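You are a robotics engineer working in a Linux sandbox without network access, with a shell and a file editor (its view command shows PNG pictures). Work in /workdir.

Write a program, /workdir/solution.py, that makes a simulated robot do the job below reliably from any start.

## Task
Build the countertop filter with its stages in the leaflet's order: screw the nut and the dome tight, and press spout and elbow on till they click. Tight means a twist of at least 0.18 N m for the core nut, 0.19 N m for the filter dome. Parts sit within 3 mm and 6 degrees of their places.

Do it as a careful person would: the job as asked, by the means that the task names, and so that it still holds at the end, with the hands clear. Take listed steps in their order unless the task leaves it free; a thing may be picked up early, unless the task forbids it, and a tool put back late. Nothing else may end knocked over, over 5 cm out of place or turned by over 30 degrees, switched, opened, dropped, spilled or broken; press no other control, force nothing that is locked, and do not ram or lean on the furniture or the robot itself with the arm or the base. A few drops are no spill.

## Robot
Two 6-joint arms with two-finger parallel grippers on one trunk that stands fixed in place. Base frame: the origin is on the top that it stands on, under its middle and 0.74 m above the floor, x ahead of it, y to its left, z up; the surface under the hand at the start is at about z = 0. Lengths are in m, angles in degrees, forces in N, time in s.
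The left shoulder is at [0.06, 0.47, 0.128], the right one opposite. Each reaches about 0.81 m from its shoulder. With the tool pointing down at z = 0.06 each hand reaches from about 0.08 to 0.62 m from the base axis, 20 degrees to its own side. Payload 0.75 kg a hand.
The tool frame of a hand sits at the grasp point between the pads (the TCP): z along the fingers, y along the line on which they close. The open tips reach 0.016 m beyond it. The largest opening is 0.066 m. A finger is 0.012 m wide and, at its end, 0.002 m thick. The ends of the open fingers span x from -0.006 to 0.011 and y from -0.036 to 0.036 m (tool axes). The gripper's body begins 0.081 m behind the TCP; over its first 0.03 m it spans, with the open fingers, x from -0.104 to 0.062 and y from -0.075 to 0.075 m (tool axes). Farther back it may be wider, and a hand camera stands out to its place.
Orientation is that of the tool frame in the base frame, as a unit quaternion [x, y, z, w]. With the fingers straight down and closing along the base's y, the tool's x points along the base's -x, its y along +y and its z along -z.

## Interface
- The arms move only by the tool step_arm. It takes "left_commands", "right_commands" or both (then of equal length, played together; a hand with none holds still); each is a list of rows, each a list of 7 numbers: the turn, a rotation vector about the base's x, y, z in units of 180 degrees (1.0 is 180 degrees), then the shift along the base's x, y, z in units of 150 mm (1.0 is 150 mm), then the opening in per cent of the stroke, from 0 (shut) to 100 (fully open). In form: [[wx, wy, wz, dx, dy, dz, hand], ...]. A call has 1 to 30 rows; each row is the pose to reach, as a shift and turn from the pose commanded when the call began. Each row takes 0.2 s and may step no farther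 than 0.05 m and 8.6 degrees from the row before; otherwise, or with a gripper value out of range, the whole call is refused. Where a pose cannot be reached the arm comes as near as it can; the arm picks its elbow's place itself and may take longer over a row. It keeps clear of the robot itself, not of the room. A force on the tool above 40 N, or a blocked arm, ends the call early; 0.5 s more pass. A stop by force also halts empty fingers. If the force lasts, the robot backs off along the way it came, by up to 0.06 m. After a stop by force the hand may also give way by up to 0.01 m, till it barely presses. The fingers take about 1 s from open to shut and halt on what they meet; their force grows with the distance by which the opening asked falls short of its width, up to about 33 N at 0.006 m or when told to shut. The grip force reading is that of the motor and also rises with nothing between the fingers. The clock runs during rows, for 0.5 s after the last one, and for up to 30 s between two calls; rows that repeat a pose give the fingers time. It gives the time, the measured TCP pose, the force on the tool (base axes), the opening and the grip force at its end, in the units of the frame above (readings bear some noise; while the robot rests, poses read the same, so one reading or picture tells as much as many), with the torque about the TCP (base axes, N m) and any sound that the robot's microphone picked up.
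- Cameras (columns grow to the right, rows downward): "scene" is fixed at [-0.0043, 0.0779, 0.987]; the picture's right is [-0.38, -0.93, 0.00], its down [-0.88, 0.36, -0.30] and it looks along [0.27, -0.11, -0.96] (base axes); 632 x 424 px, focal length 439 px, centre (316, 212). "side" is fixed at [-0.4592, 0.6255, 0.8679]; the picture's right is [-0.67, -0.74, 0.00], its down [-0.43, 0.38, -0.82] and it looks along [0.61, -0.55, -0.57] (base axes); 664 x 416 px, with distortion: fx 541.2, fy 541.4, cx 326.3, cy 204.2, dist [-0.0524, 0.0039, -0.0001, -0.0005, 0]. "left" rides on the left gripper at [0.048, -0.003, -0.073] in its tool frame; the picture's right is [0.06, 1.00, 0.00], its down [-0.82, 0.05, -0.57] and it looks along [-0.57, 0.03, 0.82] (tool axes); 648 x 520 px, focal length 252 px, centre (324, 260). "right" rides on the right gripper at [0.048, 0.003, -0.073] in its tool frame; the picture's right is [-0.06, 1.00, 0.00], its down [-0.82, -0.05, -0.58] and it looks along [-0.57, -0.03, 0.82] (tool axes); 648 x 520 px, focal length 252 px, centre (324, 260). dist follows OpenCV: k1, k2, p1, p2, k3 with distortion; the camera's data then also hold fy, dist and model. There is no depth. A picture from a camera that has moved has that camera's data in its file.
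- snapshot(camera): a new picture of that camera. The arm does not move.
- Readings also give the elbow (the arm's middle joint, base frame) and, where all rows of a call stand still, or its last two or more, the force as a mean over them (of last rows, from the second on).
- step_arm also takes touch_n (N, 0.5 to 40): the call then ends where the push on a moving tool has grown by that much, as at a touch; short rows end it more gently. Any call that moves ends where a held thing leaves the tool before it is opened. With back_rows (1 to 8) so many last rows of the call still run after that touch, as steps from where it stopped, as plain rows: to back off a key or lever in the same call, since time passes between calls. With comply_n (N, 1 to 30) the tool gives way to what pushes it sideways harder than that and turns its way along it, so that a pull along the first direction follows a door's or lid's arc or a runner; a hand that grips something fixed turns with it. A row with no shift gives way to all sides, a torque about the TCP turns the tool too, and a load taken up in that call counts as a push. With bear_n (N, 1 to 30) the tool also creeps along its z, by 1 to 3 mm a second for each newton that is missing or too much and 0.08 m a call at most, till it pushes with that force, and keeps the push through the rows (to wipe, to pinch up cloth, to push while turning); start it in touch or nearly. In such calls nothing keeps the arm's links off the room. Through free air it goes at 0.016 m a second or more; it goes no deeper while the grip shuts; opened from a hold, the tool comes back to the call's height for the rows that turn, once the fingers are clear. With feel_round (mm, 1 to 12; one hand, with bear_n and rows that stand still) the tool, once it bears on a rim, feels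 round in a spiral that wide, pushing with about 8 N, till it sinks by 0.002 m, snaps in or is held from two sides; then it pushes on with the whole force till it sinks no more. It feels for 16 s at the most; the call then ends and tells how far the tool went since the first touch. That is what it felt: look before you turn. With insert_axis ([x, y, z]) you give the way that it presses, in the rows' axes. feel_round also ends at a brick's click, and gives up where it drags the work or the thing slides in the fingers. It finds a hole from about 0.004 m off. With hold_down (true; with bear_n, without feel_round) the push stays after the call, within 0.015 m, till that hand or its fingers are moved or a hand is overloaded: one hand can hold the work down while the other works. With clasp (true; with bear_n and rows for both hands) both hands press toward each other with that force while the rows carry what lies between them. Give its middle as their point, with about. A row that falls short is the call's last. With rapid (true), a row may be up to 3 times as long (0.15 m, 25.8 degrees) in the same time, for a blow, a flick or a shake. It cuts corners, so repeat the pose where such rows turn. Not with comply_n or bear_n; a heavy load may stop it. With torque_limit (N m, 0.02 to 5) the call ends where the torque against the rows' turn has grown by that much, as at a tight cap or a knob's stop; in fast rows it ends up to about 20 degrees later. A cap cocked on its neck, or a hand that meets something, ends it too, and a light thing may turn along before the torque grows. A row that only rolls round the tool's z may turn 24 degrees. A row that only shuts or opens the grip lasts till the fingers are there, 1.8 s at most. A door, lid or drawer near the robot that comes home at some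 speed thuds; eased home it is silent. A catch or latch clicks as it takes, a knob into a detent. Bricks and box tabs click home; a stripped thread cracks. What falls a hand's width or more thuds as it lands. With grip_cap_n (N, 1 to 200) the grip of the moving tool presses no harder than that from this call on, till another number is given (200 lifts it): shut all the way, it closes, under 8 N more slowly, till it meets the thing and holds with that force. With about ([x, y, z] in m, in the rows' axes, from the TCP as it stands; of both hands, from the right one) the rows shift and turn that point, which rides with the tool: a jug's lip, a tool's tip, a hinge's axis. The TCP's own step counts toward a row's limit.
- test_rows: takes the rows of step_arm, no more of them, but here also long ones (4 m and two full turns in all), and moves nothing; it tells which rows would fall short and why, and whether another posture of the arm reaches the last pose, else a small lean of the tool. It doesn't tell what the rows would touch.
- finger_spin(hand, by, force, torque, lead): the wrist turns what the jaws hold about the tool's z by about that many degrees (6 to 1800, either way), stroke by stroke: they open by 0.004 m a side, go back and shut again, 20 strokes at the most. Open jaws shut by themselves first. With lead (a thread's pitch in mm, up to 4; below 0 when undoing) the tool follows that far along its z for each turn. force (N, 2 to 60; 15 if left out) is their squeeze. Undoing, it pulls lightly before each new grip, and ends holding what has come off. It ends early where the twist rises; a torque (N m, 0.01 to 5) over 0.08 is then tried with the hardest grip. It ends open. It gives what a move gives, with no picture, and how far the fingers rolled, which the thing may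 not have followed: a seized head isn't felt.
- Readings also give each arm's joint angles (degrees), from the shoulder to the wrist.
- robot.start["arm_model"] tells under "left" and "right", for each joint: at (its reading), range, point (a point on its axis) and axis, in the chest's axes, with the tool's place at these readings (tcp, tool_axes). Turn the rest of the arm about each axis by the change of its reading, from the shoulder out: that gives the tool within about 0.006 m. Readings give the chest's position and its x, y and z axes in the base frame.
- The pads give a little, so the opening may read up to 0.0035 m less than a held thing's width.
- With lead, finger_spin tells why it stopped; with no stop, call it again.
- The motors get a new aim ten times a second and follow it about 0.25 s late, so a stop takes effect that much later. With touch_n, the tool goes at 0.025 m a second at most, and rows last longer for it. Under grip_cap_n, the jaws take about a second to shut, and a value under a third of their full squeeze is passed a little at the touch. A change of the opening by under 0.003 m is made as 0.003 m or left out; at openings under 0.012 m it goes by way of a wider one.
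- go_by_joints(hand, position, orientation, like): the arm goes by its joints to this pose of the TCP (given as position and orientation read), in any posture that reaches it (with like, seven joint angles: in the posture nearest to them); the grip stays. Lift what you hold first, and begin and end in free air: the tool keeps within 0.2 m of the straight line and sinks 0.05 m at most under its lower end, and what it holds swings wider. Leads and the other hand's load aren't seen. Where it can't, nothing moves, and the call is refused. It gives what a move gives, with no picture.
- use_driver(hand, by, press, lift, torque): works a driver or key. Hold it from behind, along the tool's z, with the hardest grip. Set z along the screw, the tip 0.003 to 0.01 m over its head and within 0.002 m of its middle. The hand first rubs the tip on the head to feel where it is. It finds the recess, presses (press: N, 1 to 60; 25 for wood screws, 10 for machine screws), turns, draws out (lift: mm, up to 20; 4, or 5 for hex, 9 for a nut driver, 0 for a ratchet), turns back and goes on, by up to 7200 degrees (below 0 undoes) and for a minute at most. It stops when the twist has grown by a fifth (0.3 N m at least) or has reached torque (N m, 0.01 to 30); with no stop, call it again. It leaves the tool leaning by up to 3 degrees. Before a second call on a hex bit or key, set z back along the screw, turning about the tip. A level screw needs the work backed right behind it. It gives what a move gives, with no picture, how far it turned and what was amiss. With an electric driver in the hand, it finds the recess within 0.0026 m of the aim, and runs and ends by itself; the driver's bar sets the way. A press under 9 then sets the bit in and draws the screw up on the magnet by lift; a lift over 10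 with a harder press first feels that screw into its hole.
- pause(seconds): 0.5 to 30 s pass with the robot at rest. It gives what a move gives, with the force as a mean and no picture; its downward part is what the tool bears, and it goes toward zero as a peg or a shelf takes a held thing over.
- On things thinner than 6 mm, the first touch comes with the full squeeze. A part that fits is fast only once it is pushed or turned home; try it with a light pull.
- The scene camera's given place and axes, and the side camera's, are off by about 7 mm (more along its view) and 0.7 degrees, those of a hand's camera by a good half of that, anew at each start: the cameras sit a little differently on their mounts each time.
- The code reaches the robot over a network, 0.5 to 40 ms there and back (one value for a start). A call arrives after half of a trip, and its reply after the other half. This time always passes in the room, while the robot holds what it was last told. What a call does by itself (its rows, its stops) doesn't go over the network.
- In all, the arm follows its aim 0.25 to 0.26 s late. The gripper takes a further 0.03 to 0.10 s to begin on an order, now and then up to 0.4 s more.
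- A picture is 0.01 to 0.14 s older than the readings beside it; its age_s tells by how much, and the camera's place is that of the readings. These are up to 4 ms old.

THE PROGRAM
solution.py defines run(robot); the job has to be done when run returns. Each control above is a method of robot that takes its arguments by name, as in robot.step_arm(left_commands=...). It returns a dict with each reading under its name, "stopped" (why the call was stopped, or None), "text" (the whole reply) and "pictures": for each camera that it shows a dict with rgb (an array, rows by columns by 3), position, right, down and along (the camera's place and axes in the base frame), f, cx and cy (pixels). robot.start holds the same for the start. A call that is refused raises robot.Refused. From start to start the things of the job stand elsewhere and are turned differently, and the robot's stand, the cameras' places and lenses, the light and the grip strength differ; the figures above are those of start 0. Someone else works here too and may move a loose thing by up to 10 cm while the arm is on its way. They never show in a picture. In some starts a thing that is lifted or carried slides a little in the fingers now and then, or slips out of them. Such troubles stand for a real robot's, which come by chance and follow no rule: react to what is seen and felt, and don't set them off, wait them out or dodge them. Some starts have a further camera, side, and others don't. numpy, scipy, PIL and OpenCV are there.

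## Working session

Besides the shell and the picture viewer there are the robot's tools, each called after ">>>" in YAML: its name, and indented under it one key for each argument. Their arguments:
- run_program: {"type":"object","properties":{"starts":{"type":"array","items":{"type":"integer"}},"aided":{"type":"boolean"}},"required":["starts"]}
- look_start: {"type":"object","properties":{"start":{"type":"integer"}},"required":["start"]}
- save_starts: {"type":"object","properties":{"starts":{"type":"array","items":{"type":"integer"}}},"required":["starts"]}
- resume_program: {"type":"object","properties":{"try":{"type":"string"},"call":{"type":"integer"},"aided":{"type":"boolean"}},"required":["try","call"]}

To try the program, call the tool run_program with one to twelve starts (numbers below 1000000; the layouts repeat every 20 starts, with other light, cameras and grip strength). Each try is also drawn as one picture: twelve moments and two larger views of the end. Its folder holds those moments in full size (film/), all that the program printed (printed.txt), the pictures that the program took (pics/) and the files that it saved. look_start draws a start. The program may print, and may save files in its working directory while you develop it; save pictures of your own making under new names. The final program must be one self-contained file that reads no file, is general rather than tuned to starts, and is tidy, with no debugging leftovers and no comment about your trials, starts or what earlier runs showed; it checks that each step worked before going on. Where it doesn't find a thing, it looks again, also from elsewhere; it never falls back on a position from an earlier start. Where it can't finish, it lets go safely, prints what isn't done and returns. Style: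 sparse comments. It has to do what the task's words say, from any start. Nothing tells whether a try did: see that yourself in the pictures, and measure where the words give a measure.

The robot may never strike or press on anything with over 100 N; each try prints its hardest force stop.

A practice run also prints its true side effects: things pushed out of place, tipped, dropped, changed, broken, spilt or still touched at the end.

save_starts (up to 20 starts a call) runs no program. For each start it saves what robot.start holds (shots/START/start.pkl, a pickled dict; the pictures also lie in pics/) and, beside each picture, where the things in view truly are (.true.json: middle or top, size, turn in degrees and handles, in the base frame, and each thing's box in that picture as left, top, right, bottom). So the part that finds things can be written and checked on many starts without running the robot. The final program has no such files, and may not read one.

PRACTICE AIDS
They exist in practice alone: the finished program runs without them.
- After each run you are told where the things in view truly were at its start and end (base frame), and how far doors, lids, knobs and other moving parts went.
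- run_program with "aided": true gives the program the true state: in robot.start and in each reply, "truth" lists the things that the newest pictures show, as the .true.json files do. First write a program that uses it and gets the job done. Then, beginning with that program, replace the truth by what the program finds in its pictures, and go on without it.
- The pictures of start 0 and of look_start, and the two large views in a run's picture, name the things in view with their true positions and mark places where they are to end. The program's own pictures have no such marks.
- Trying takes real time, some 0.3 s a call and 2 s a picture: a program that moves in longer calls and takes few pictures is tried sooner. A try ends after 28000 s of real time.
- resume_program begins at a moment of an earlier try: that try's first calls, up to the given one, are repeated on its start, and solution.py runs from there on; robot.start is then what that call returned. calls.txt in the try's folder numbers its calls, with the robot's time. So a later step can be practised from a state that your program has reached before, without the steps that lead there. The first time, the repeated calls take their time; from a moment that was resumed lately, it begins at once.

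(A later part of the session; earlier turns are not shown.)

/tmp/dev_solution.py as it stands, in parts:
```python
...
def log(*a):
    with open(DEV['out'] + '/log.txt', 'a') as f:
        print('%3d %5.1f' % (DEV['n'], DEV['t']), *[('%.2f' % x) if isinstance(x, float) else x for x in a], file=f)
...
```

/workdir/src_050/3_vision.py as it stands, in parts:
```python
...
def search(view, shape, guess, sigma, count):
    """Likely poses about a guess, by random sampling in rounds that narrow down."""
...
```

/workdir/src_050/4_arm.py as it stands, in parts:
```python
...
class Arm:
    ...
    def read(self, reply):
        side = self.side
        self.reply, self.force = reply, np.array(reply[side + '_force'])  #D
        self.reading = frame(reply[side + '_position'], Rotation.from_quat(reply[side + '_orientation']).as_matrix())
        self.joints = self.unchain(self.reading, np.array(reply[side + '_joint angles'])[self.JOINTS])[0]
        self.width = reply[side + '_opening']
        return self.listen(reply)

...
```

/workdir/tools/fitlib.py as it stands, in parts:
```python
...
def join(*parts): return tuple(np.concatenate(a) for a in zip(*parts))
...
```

View /tmp/s.png

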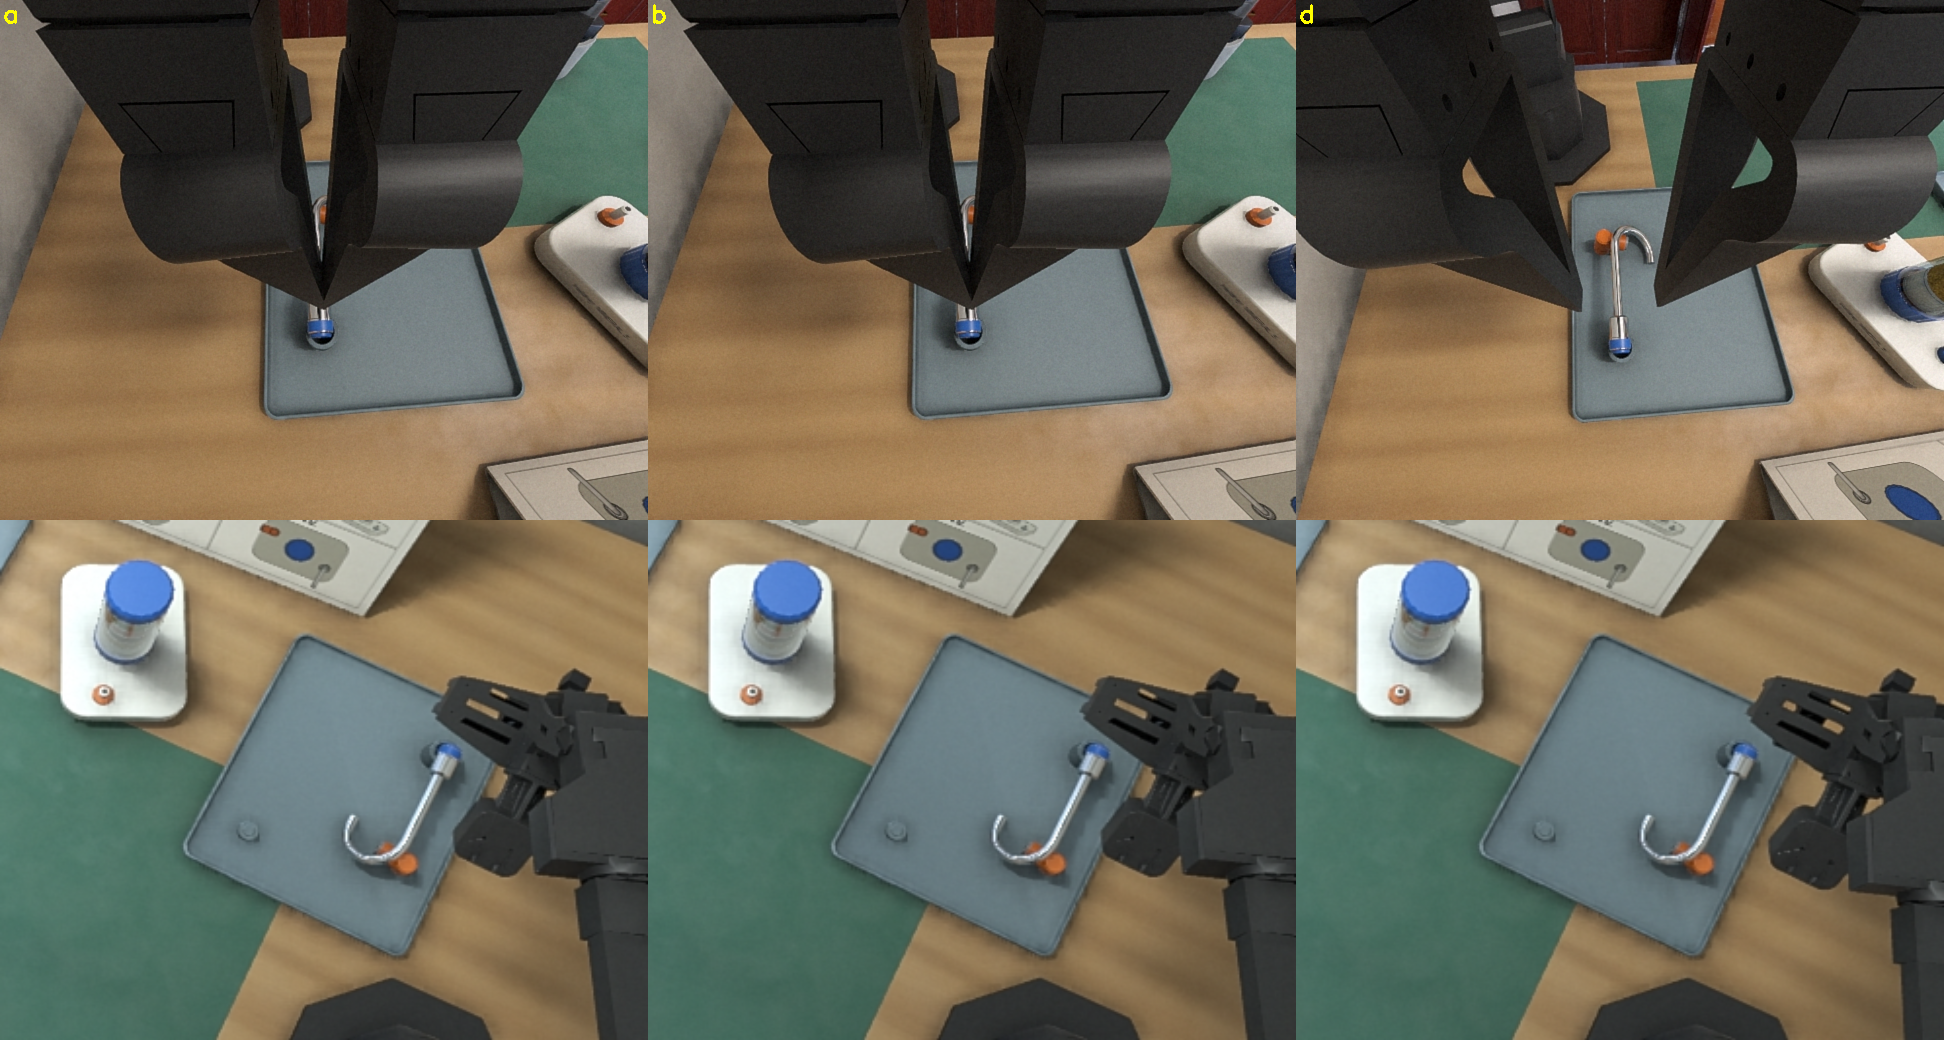

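```bash
cd /workdir; cat > /tmp/q2.py <<'EOF'
import glob,re
for f in sorted(glob.glob('runs/0[345]*/log.txt')):
    L=open(f).read().splitlines()
    idx=[i for i,l in enumerate(L) if ' plan spout' in l]
    if not idx: continue
    out=[]
    for l in L[idx[0]:]:
        if 'plan spout' in l: out.append('P'+'/'.join(re.sub(r'[\[\]]',' ',l.split('plan spout')[1]).split()))
        elif 'gripped' in l: out.append('G'+l.split('gripped')[1].split()[0])
        elif ' held q' in l:
            t=re.search(r'turned \[(.*?)\]',l).group(1).split()
            out.append(re.search(r'q (\S+)',l).group(1)[1:]+'/%.0f'%max(abs(float(x)) for x in t))
        elif 'missed' in l: out.append('MISS')
        elif 'TROUBLE' in l: out.append('TR:'+l.split('TROUBLE')[1][:40])
        elif 'seated' in l: out.append('seated'); break
    s=' '.join(out)
    print(f.split('/')[1].replace('_start',':'),s[:150])
EOF
python3 /tmp/q2.py | tail -70; grep -n "def hook_shape" -A14 src/2_shapes.py; for s in $(seq 0 19); do [ -f v/sim$s.txt ] && echo -n "$s:$(grep -h 'plan spout' v/sim$s.txt | tail -1 | sed 's/.*plan spout//'); "; done
```

```text
154:def hook_shape():
155-    """The top of the spout, which reaches along -y."""
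156-    a = np.radians(np.linspace(0, 180, 24))[:, None]
157-    bend = 0.1106 * Z + 0.0282 * (np.sin(a) * Z + (np.cos(a) - 1) * Y)
158-    line = np.r_[bend, np.linspace(bend[-1], bend[-1] * Y + 0.097 * Z, 4)[1:]]
159-    shape, joints = Shape().bar(line, 0.0046), line[[1, 5, 9, 13, 17, 21, -1]]
160-    shape.solids = [(a, b, 0.0047) for a, b in zip(joints, joints[1:])]
161-    return shape
162-
163-
164-def stem_shape(height):
165-    """The top of the spout's sleeve, and its tube up to this height."""
166-    shape = Shape().rim(0.0323 * Z, 0.0097, 36, wall=1).rim(0.0344 * Z, 0.008, 20, wall=1)
167-    shape.solids = [(0.0344 * Z, height * Z, 0.0047)]
168-    return shape.bar(np.arange(0.038, height, 0.004)[:, None] * Z, 0.0046)
0: [4] 0.00 6.57; 1: [8] 0.00 6.56; 2: [6] 0.00 3.54; 3: [6] 0.00 3.12; 4: [30] 0.00 5.81; 5: [8] 0.00 5.89; 6: [7] 0.00 3.76; 7: [8] 0.00 4.25; 8: [8] 0.00 9.80; 9: [8] 0.00 4.03; 10: [208] 5.00 10.08; 11: [8] 0.00 3.57; 12: [7] 0.00 3.43; 13: [166] 2.00 7.49; 14: [91] 0.00 9.24; 15: [8] 0.00 4.03; 16: [9] 0.00 6.10; 17: [7] 0.00 3.83; 18: [8] 0.00 4.48; 19: [8] 0.00 4.72; Traceback (most recent call last):
  File "/tmp/q2.py", line 11, in <module>
    t=re.search(r'turned \[(.*?)\]',l).group(1).split()
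      ^^^^^^^^^^^^^^^^^^^^^^^^^^^^^^^^^^^^^^
AttributeError: 'NoneType' object has no attribute 'group'
```

```bash
cd /workdir; sed -i "s/runs\/0\[345\]\*/runs\/0[45]*/; s/elif ' held q' in l:/elif ' held q' in l and 'turned' in l:/" /tmp/q2.py; python3 /tmp/q2.py | tail -60; ls runs | grep -E "start(10|30|50|70|210|230|250|270|310)$"
```

```text
045:202 P4/0.00/3.50 G8.10 .83/4 .75/3 .71/4 .82/3 seated
045:208 P206/5.00/10.12 TR: the spout is not where it was P206/5.00/10.12 G8.20 .71/3 .80/0 .76/0 .81/1 MISS .77/3 MISS .73/3 MISS .72/4 MISS .74/5 MISS .78/4
045:217 P6/0.00/4.08 G8.10 .81/1 .80/0 .76/1 seated
045:218 P6/0.00/4.72 G8.10 .75/0 .71/0 .75/2 seated
045:227 P6/0.00/4.58 G8.00 .84/1 .79/0 .91/1 seated
045:231 P6/0.00/3.66 G8.10 .77/3 .78/2 .79/2 .77/2 .81/1 seated
045:235 P6/0.00/4.11 P6/0.00/4.12 G8.20 .77/2 .78/5 .77/5 .80/5 .78/5 MISS .76/3 .62/4 seated
045:236 P28/0.00/5.64 G8.00 .80/2 .80/1 .80/1 .76/2 .79/1 MISS .76/4 .67/4 seated
045:240 P1/0.00/5.62 G8.20 .79/1 .73/0 .73/0 seated
045:244 P28/0.00/5.96 G8.40 .76/0 .73/0 .89/1 seated
045:53 P88/0.00/11.30 G8.30 .78/1 .80/1 .77/1 MISS .80/2 .70/1 seated
046:202 P4/0.00/3.52 G8.10 .81/0 .79/0 .83/1 seated
046:227 P6/0.00/4.53 G8.00 .72/1 .83/1 MISS .79/1 .73/2 seated
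046:241 P6/0.00/6.33 G8.30 .78/1 .81/0 .73/4 seated
046:45 P6/0.00/6.18 G8.10 TR: the right arm did not get there: right  .83/6 .81/5 .76/6 seated
050:315 P8/0.00/4.06 G8.10 .82/1 .84/0 MISS .81/1 MISS .76/4 .83/3 seated
050:321 P113/1.50/11.12 G8.10 .89/0 .87/0 .89/0 .86/0 seated
050:324 P30/0.00/5.28 G8.10 .81/3 .74/5 .59/1 .83/6 .60/1 MISS .89/6 .61/0 seated
030_start10
031_start10
033_start10
037_start50
038_start70
048_start310
```

```bash
cd /workdir; cmp solution.py runs/053_start344/solution.py && echo "solution.py is the file that ran"; python3 tools/lint.py solution.py; grep -n "open(\|pickle\|truth\|#D" solution.py; grep -n "^OUTLET\|^INLET\|OUTLET, INLET" solution.py
python3 - <<'EOF'
import numpy as np
R={326:((303,-61,-103),(245,-111,-104),(339,4,-102)),327:((219,-39,-111),(154,-82,-110),(263,20,-112)),328:((227,-63,5),(292,-104,4),(155,-49,7)),
329:((298,-57,132),(291,20,131),(330,-123,131)),331:((311,-46,148),(283,25,148),(361,-101,148)),332:((253,-5,-45),(265,-81,-45),(217,59,-48)),
333:((355,-56,39),(432,-53,39),(288,-86,39)),334:((242,-51,60),(312,-20,60),(189,-102,61)),335:((289,-84,161),(246,-20,160),(350,-126,160)),
341:((339,-116,-157),(263,-99,-156),(412,-107,-159)),344:((350,-44,98),(386,24,98),(339,-117,96))}
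for s,(b,*ps) in R.items():
    c,n=np.cos(np.radians(b[2])),np.sin(np.radians(b[2])); M=np.array([[c,n],[-n,c]])
    print(s,*['%s %s mm, turn %+d;'%(k,np.round(M@(np.array(p[:2])-b[:2]),1),p[2]-b[2]) for k,p in zip(('spout','elbow'),ps)])
EOF
```

```text
solution.py is the file that ran
unused def run
attrs never read set()
globals once ['run']
long lines []
228:OUTLET, INLET = np.array([0.062, -0.02, 0]), np.array([-0.062, 0.02, 0])
326 spout [ 61.8 -45.3] mm, turn -1; elbow [-71.4  20.5] mm, turn +1;
327 spout [ 63.4 -45.3] mm, turn +1; elbow [-70.8  19.9] mm, turn -1;
328 spout [ 61.2 -46.5] mm, turn -1; elbow [-70.5  20.2] mm, turn +2;
329 spout [ 61.9 -46.3] mm, turn -1; elbow [-70.5  20.4] mm, turn -1;
331 spout [ 61.4 -45.4] mm, turn +0; elbow [-71.5  20.1] mm, turn +0;
332 spout [ 62.2 -45.3] mm, turn +0; elbow [-70.7  19.8] mm, turn -3;
333 spout [ 61.7 -46.1] mm, turn +0; elbow [-70.9  18.9] mm, turn +0;
334 spout [ 61.8 -45.1] mm, turn +0; elbow [-70.7  20.4] mm, turn +1;
335 spout [ 61.5 -46.5] mm, turn -1; elbow [-71.4  19.9] mm, turn -1;
341 spout [ 63.3 -45.3] mm, turn +1; elbow [-70.7  20.2] mm, turn -2;
344 spout [ 62.3 -45.1] mm, turn +0; elbow [-70.8  21.1] mm, turn -2;
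```

View /workdir/runs/053_start344/film.png

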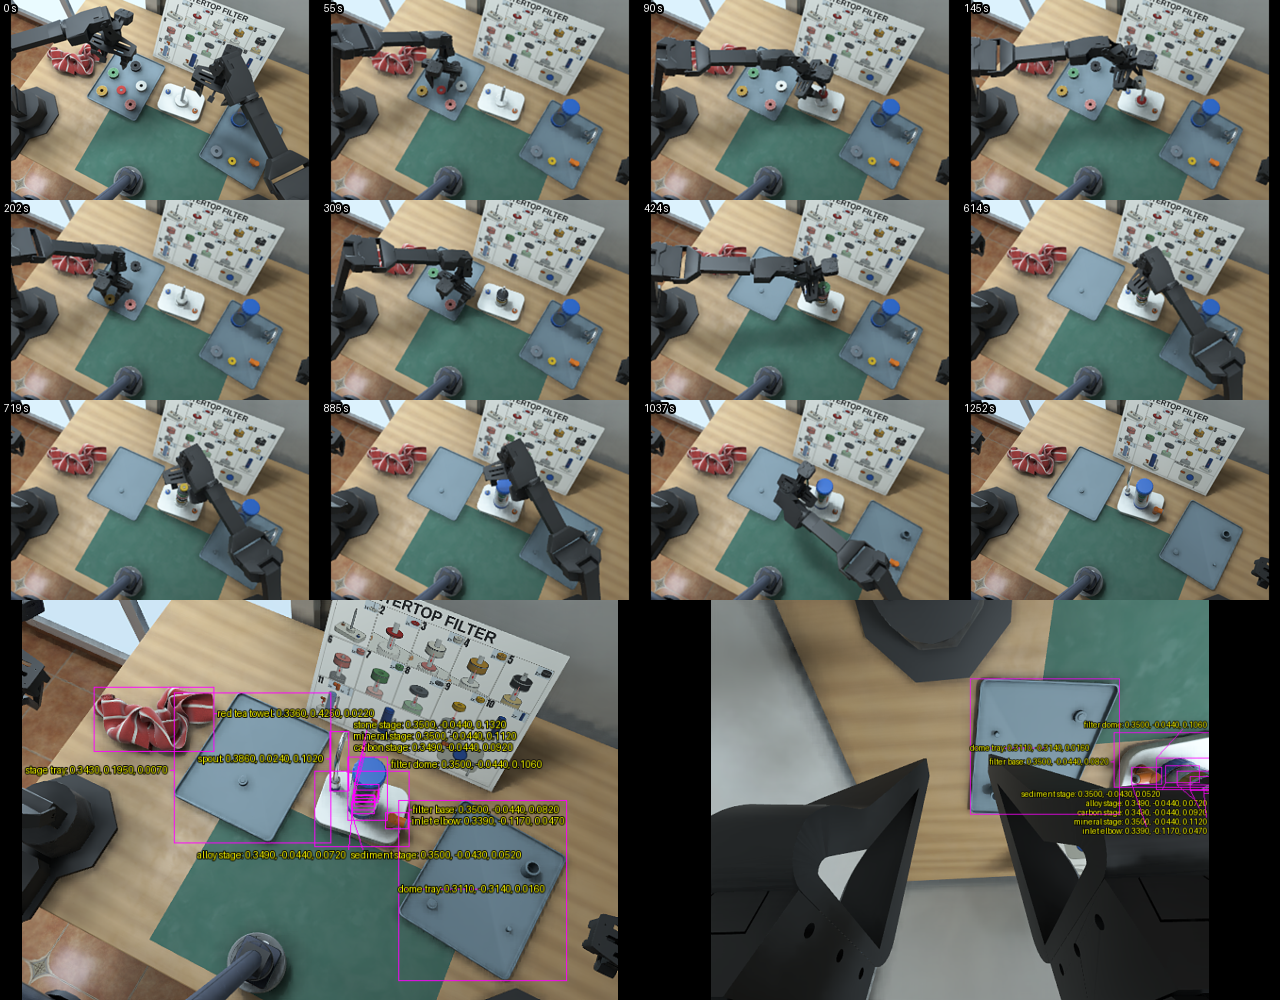

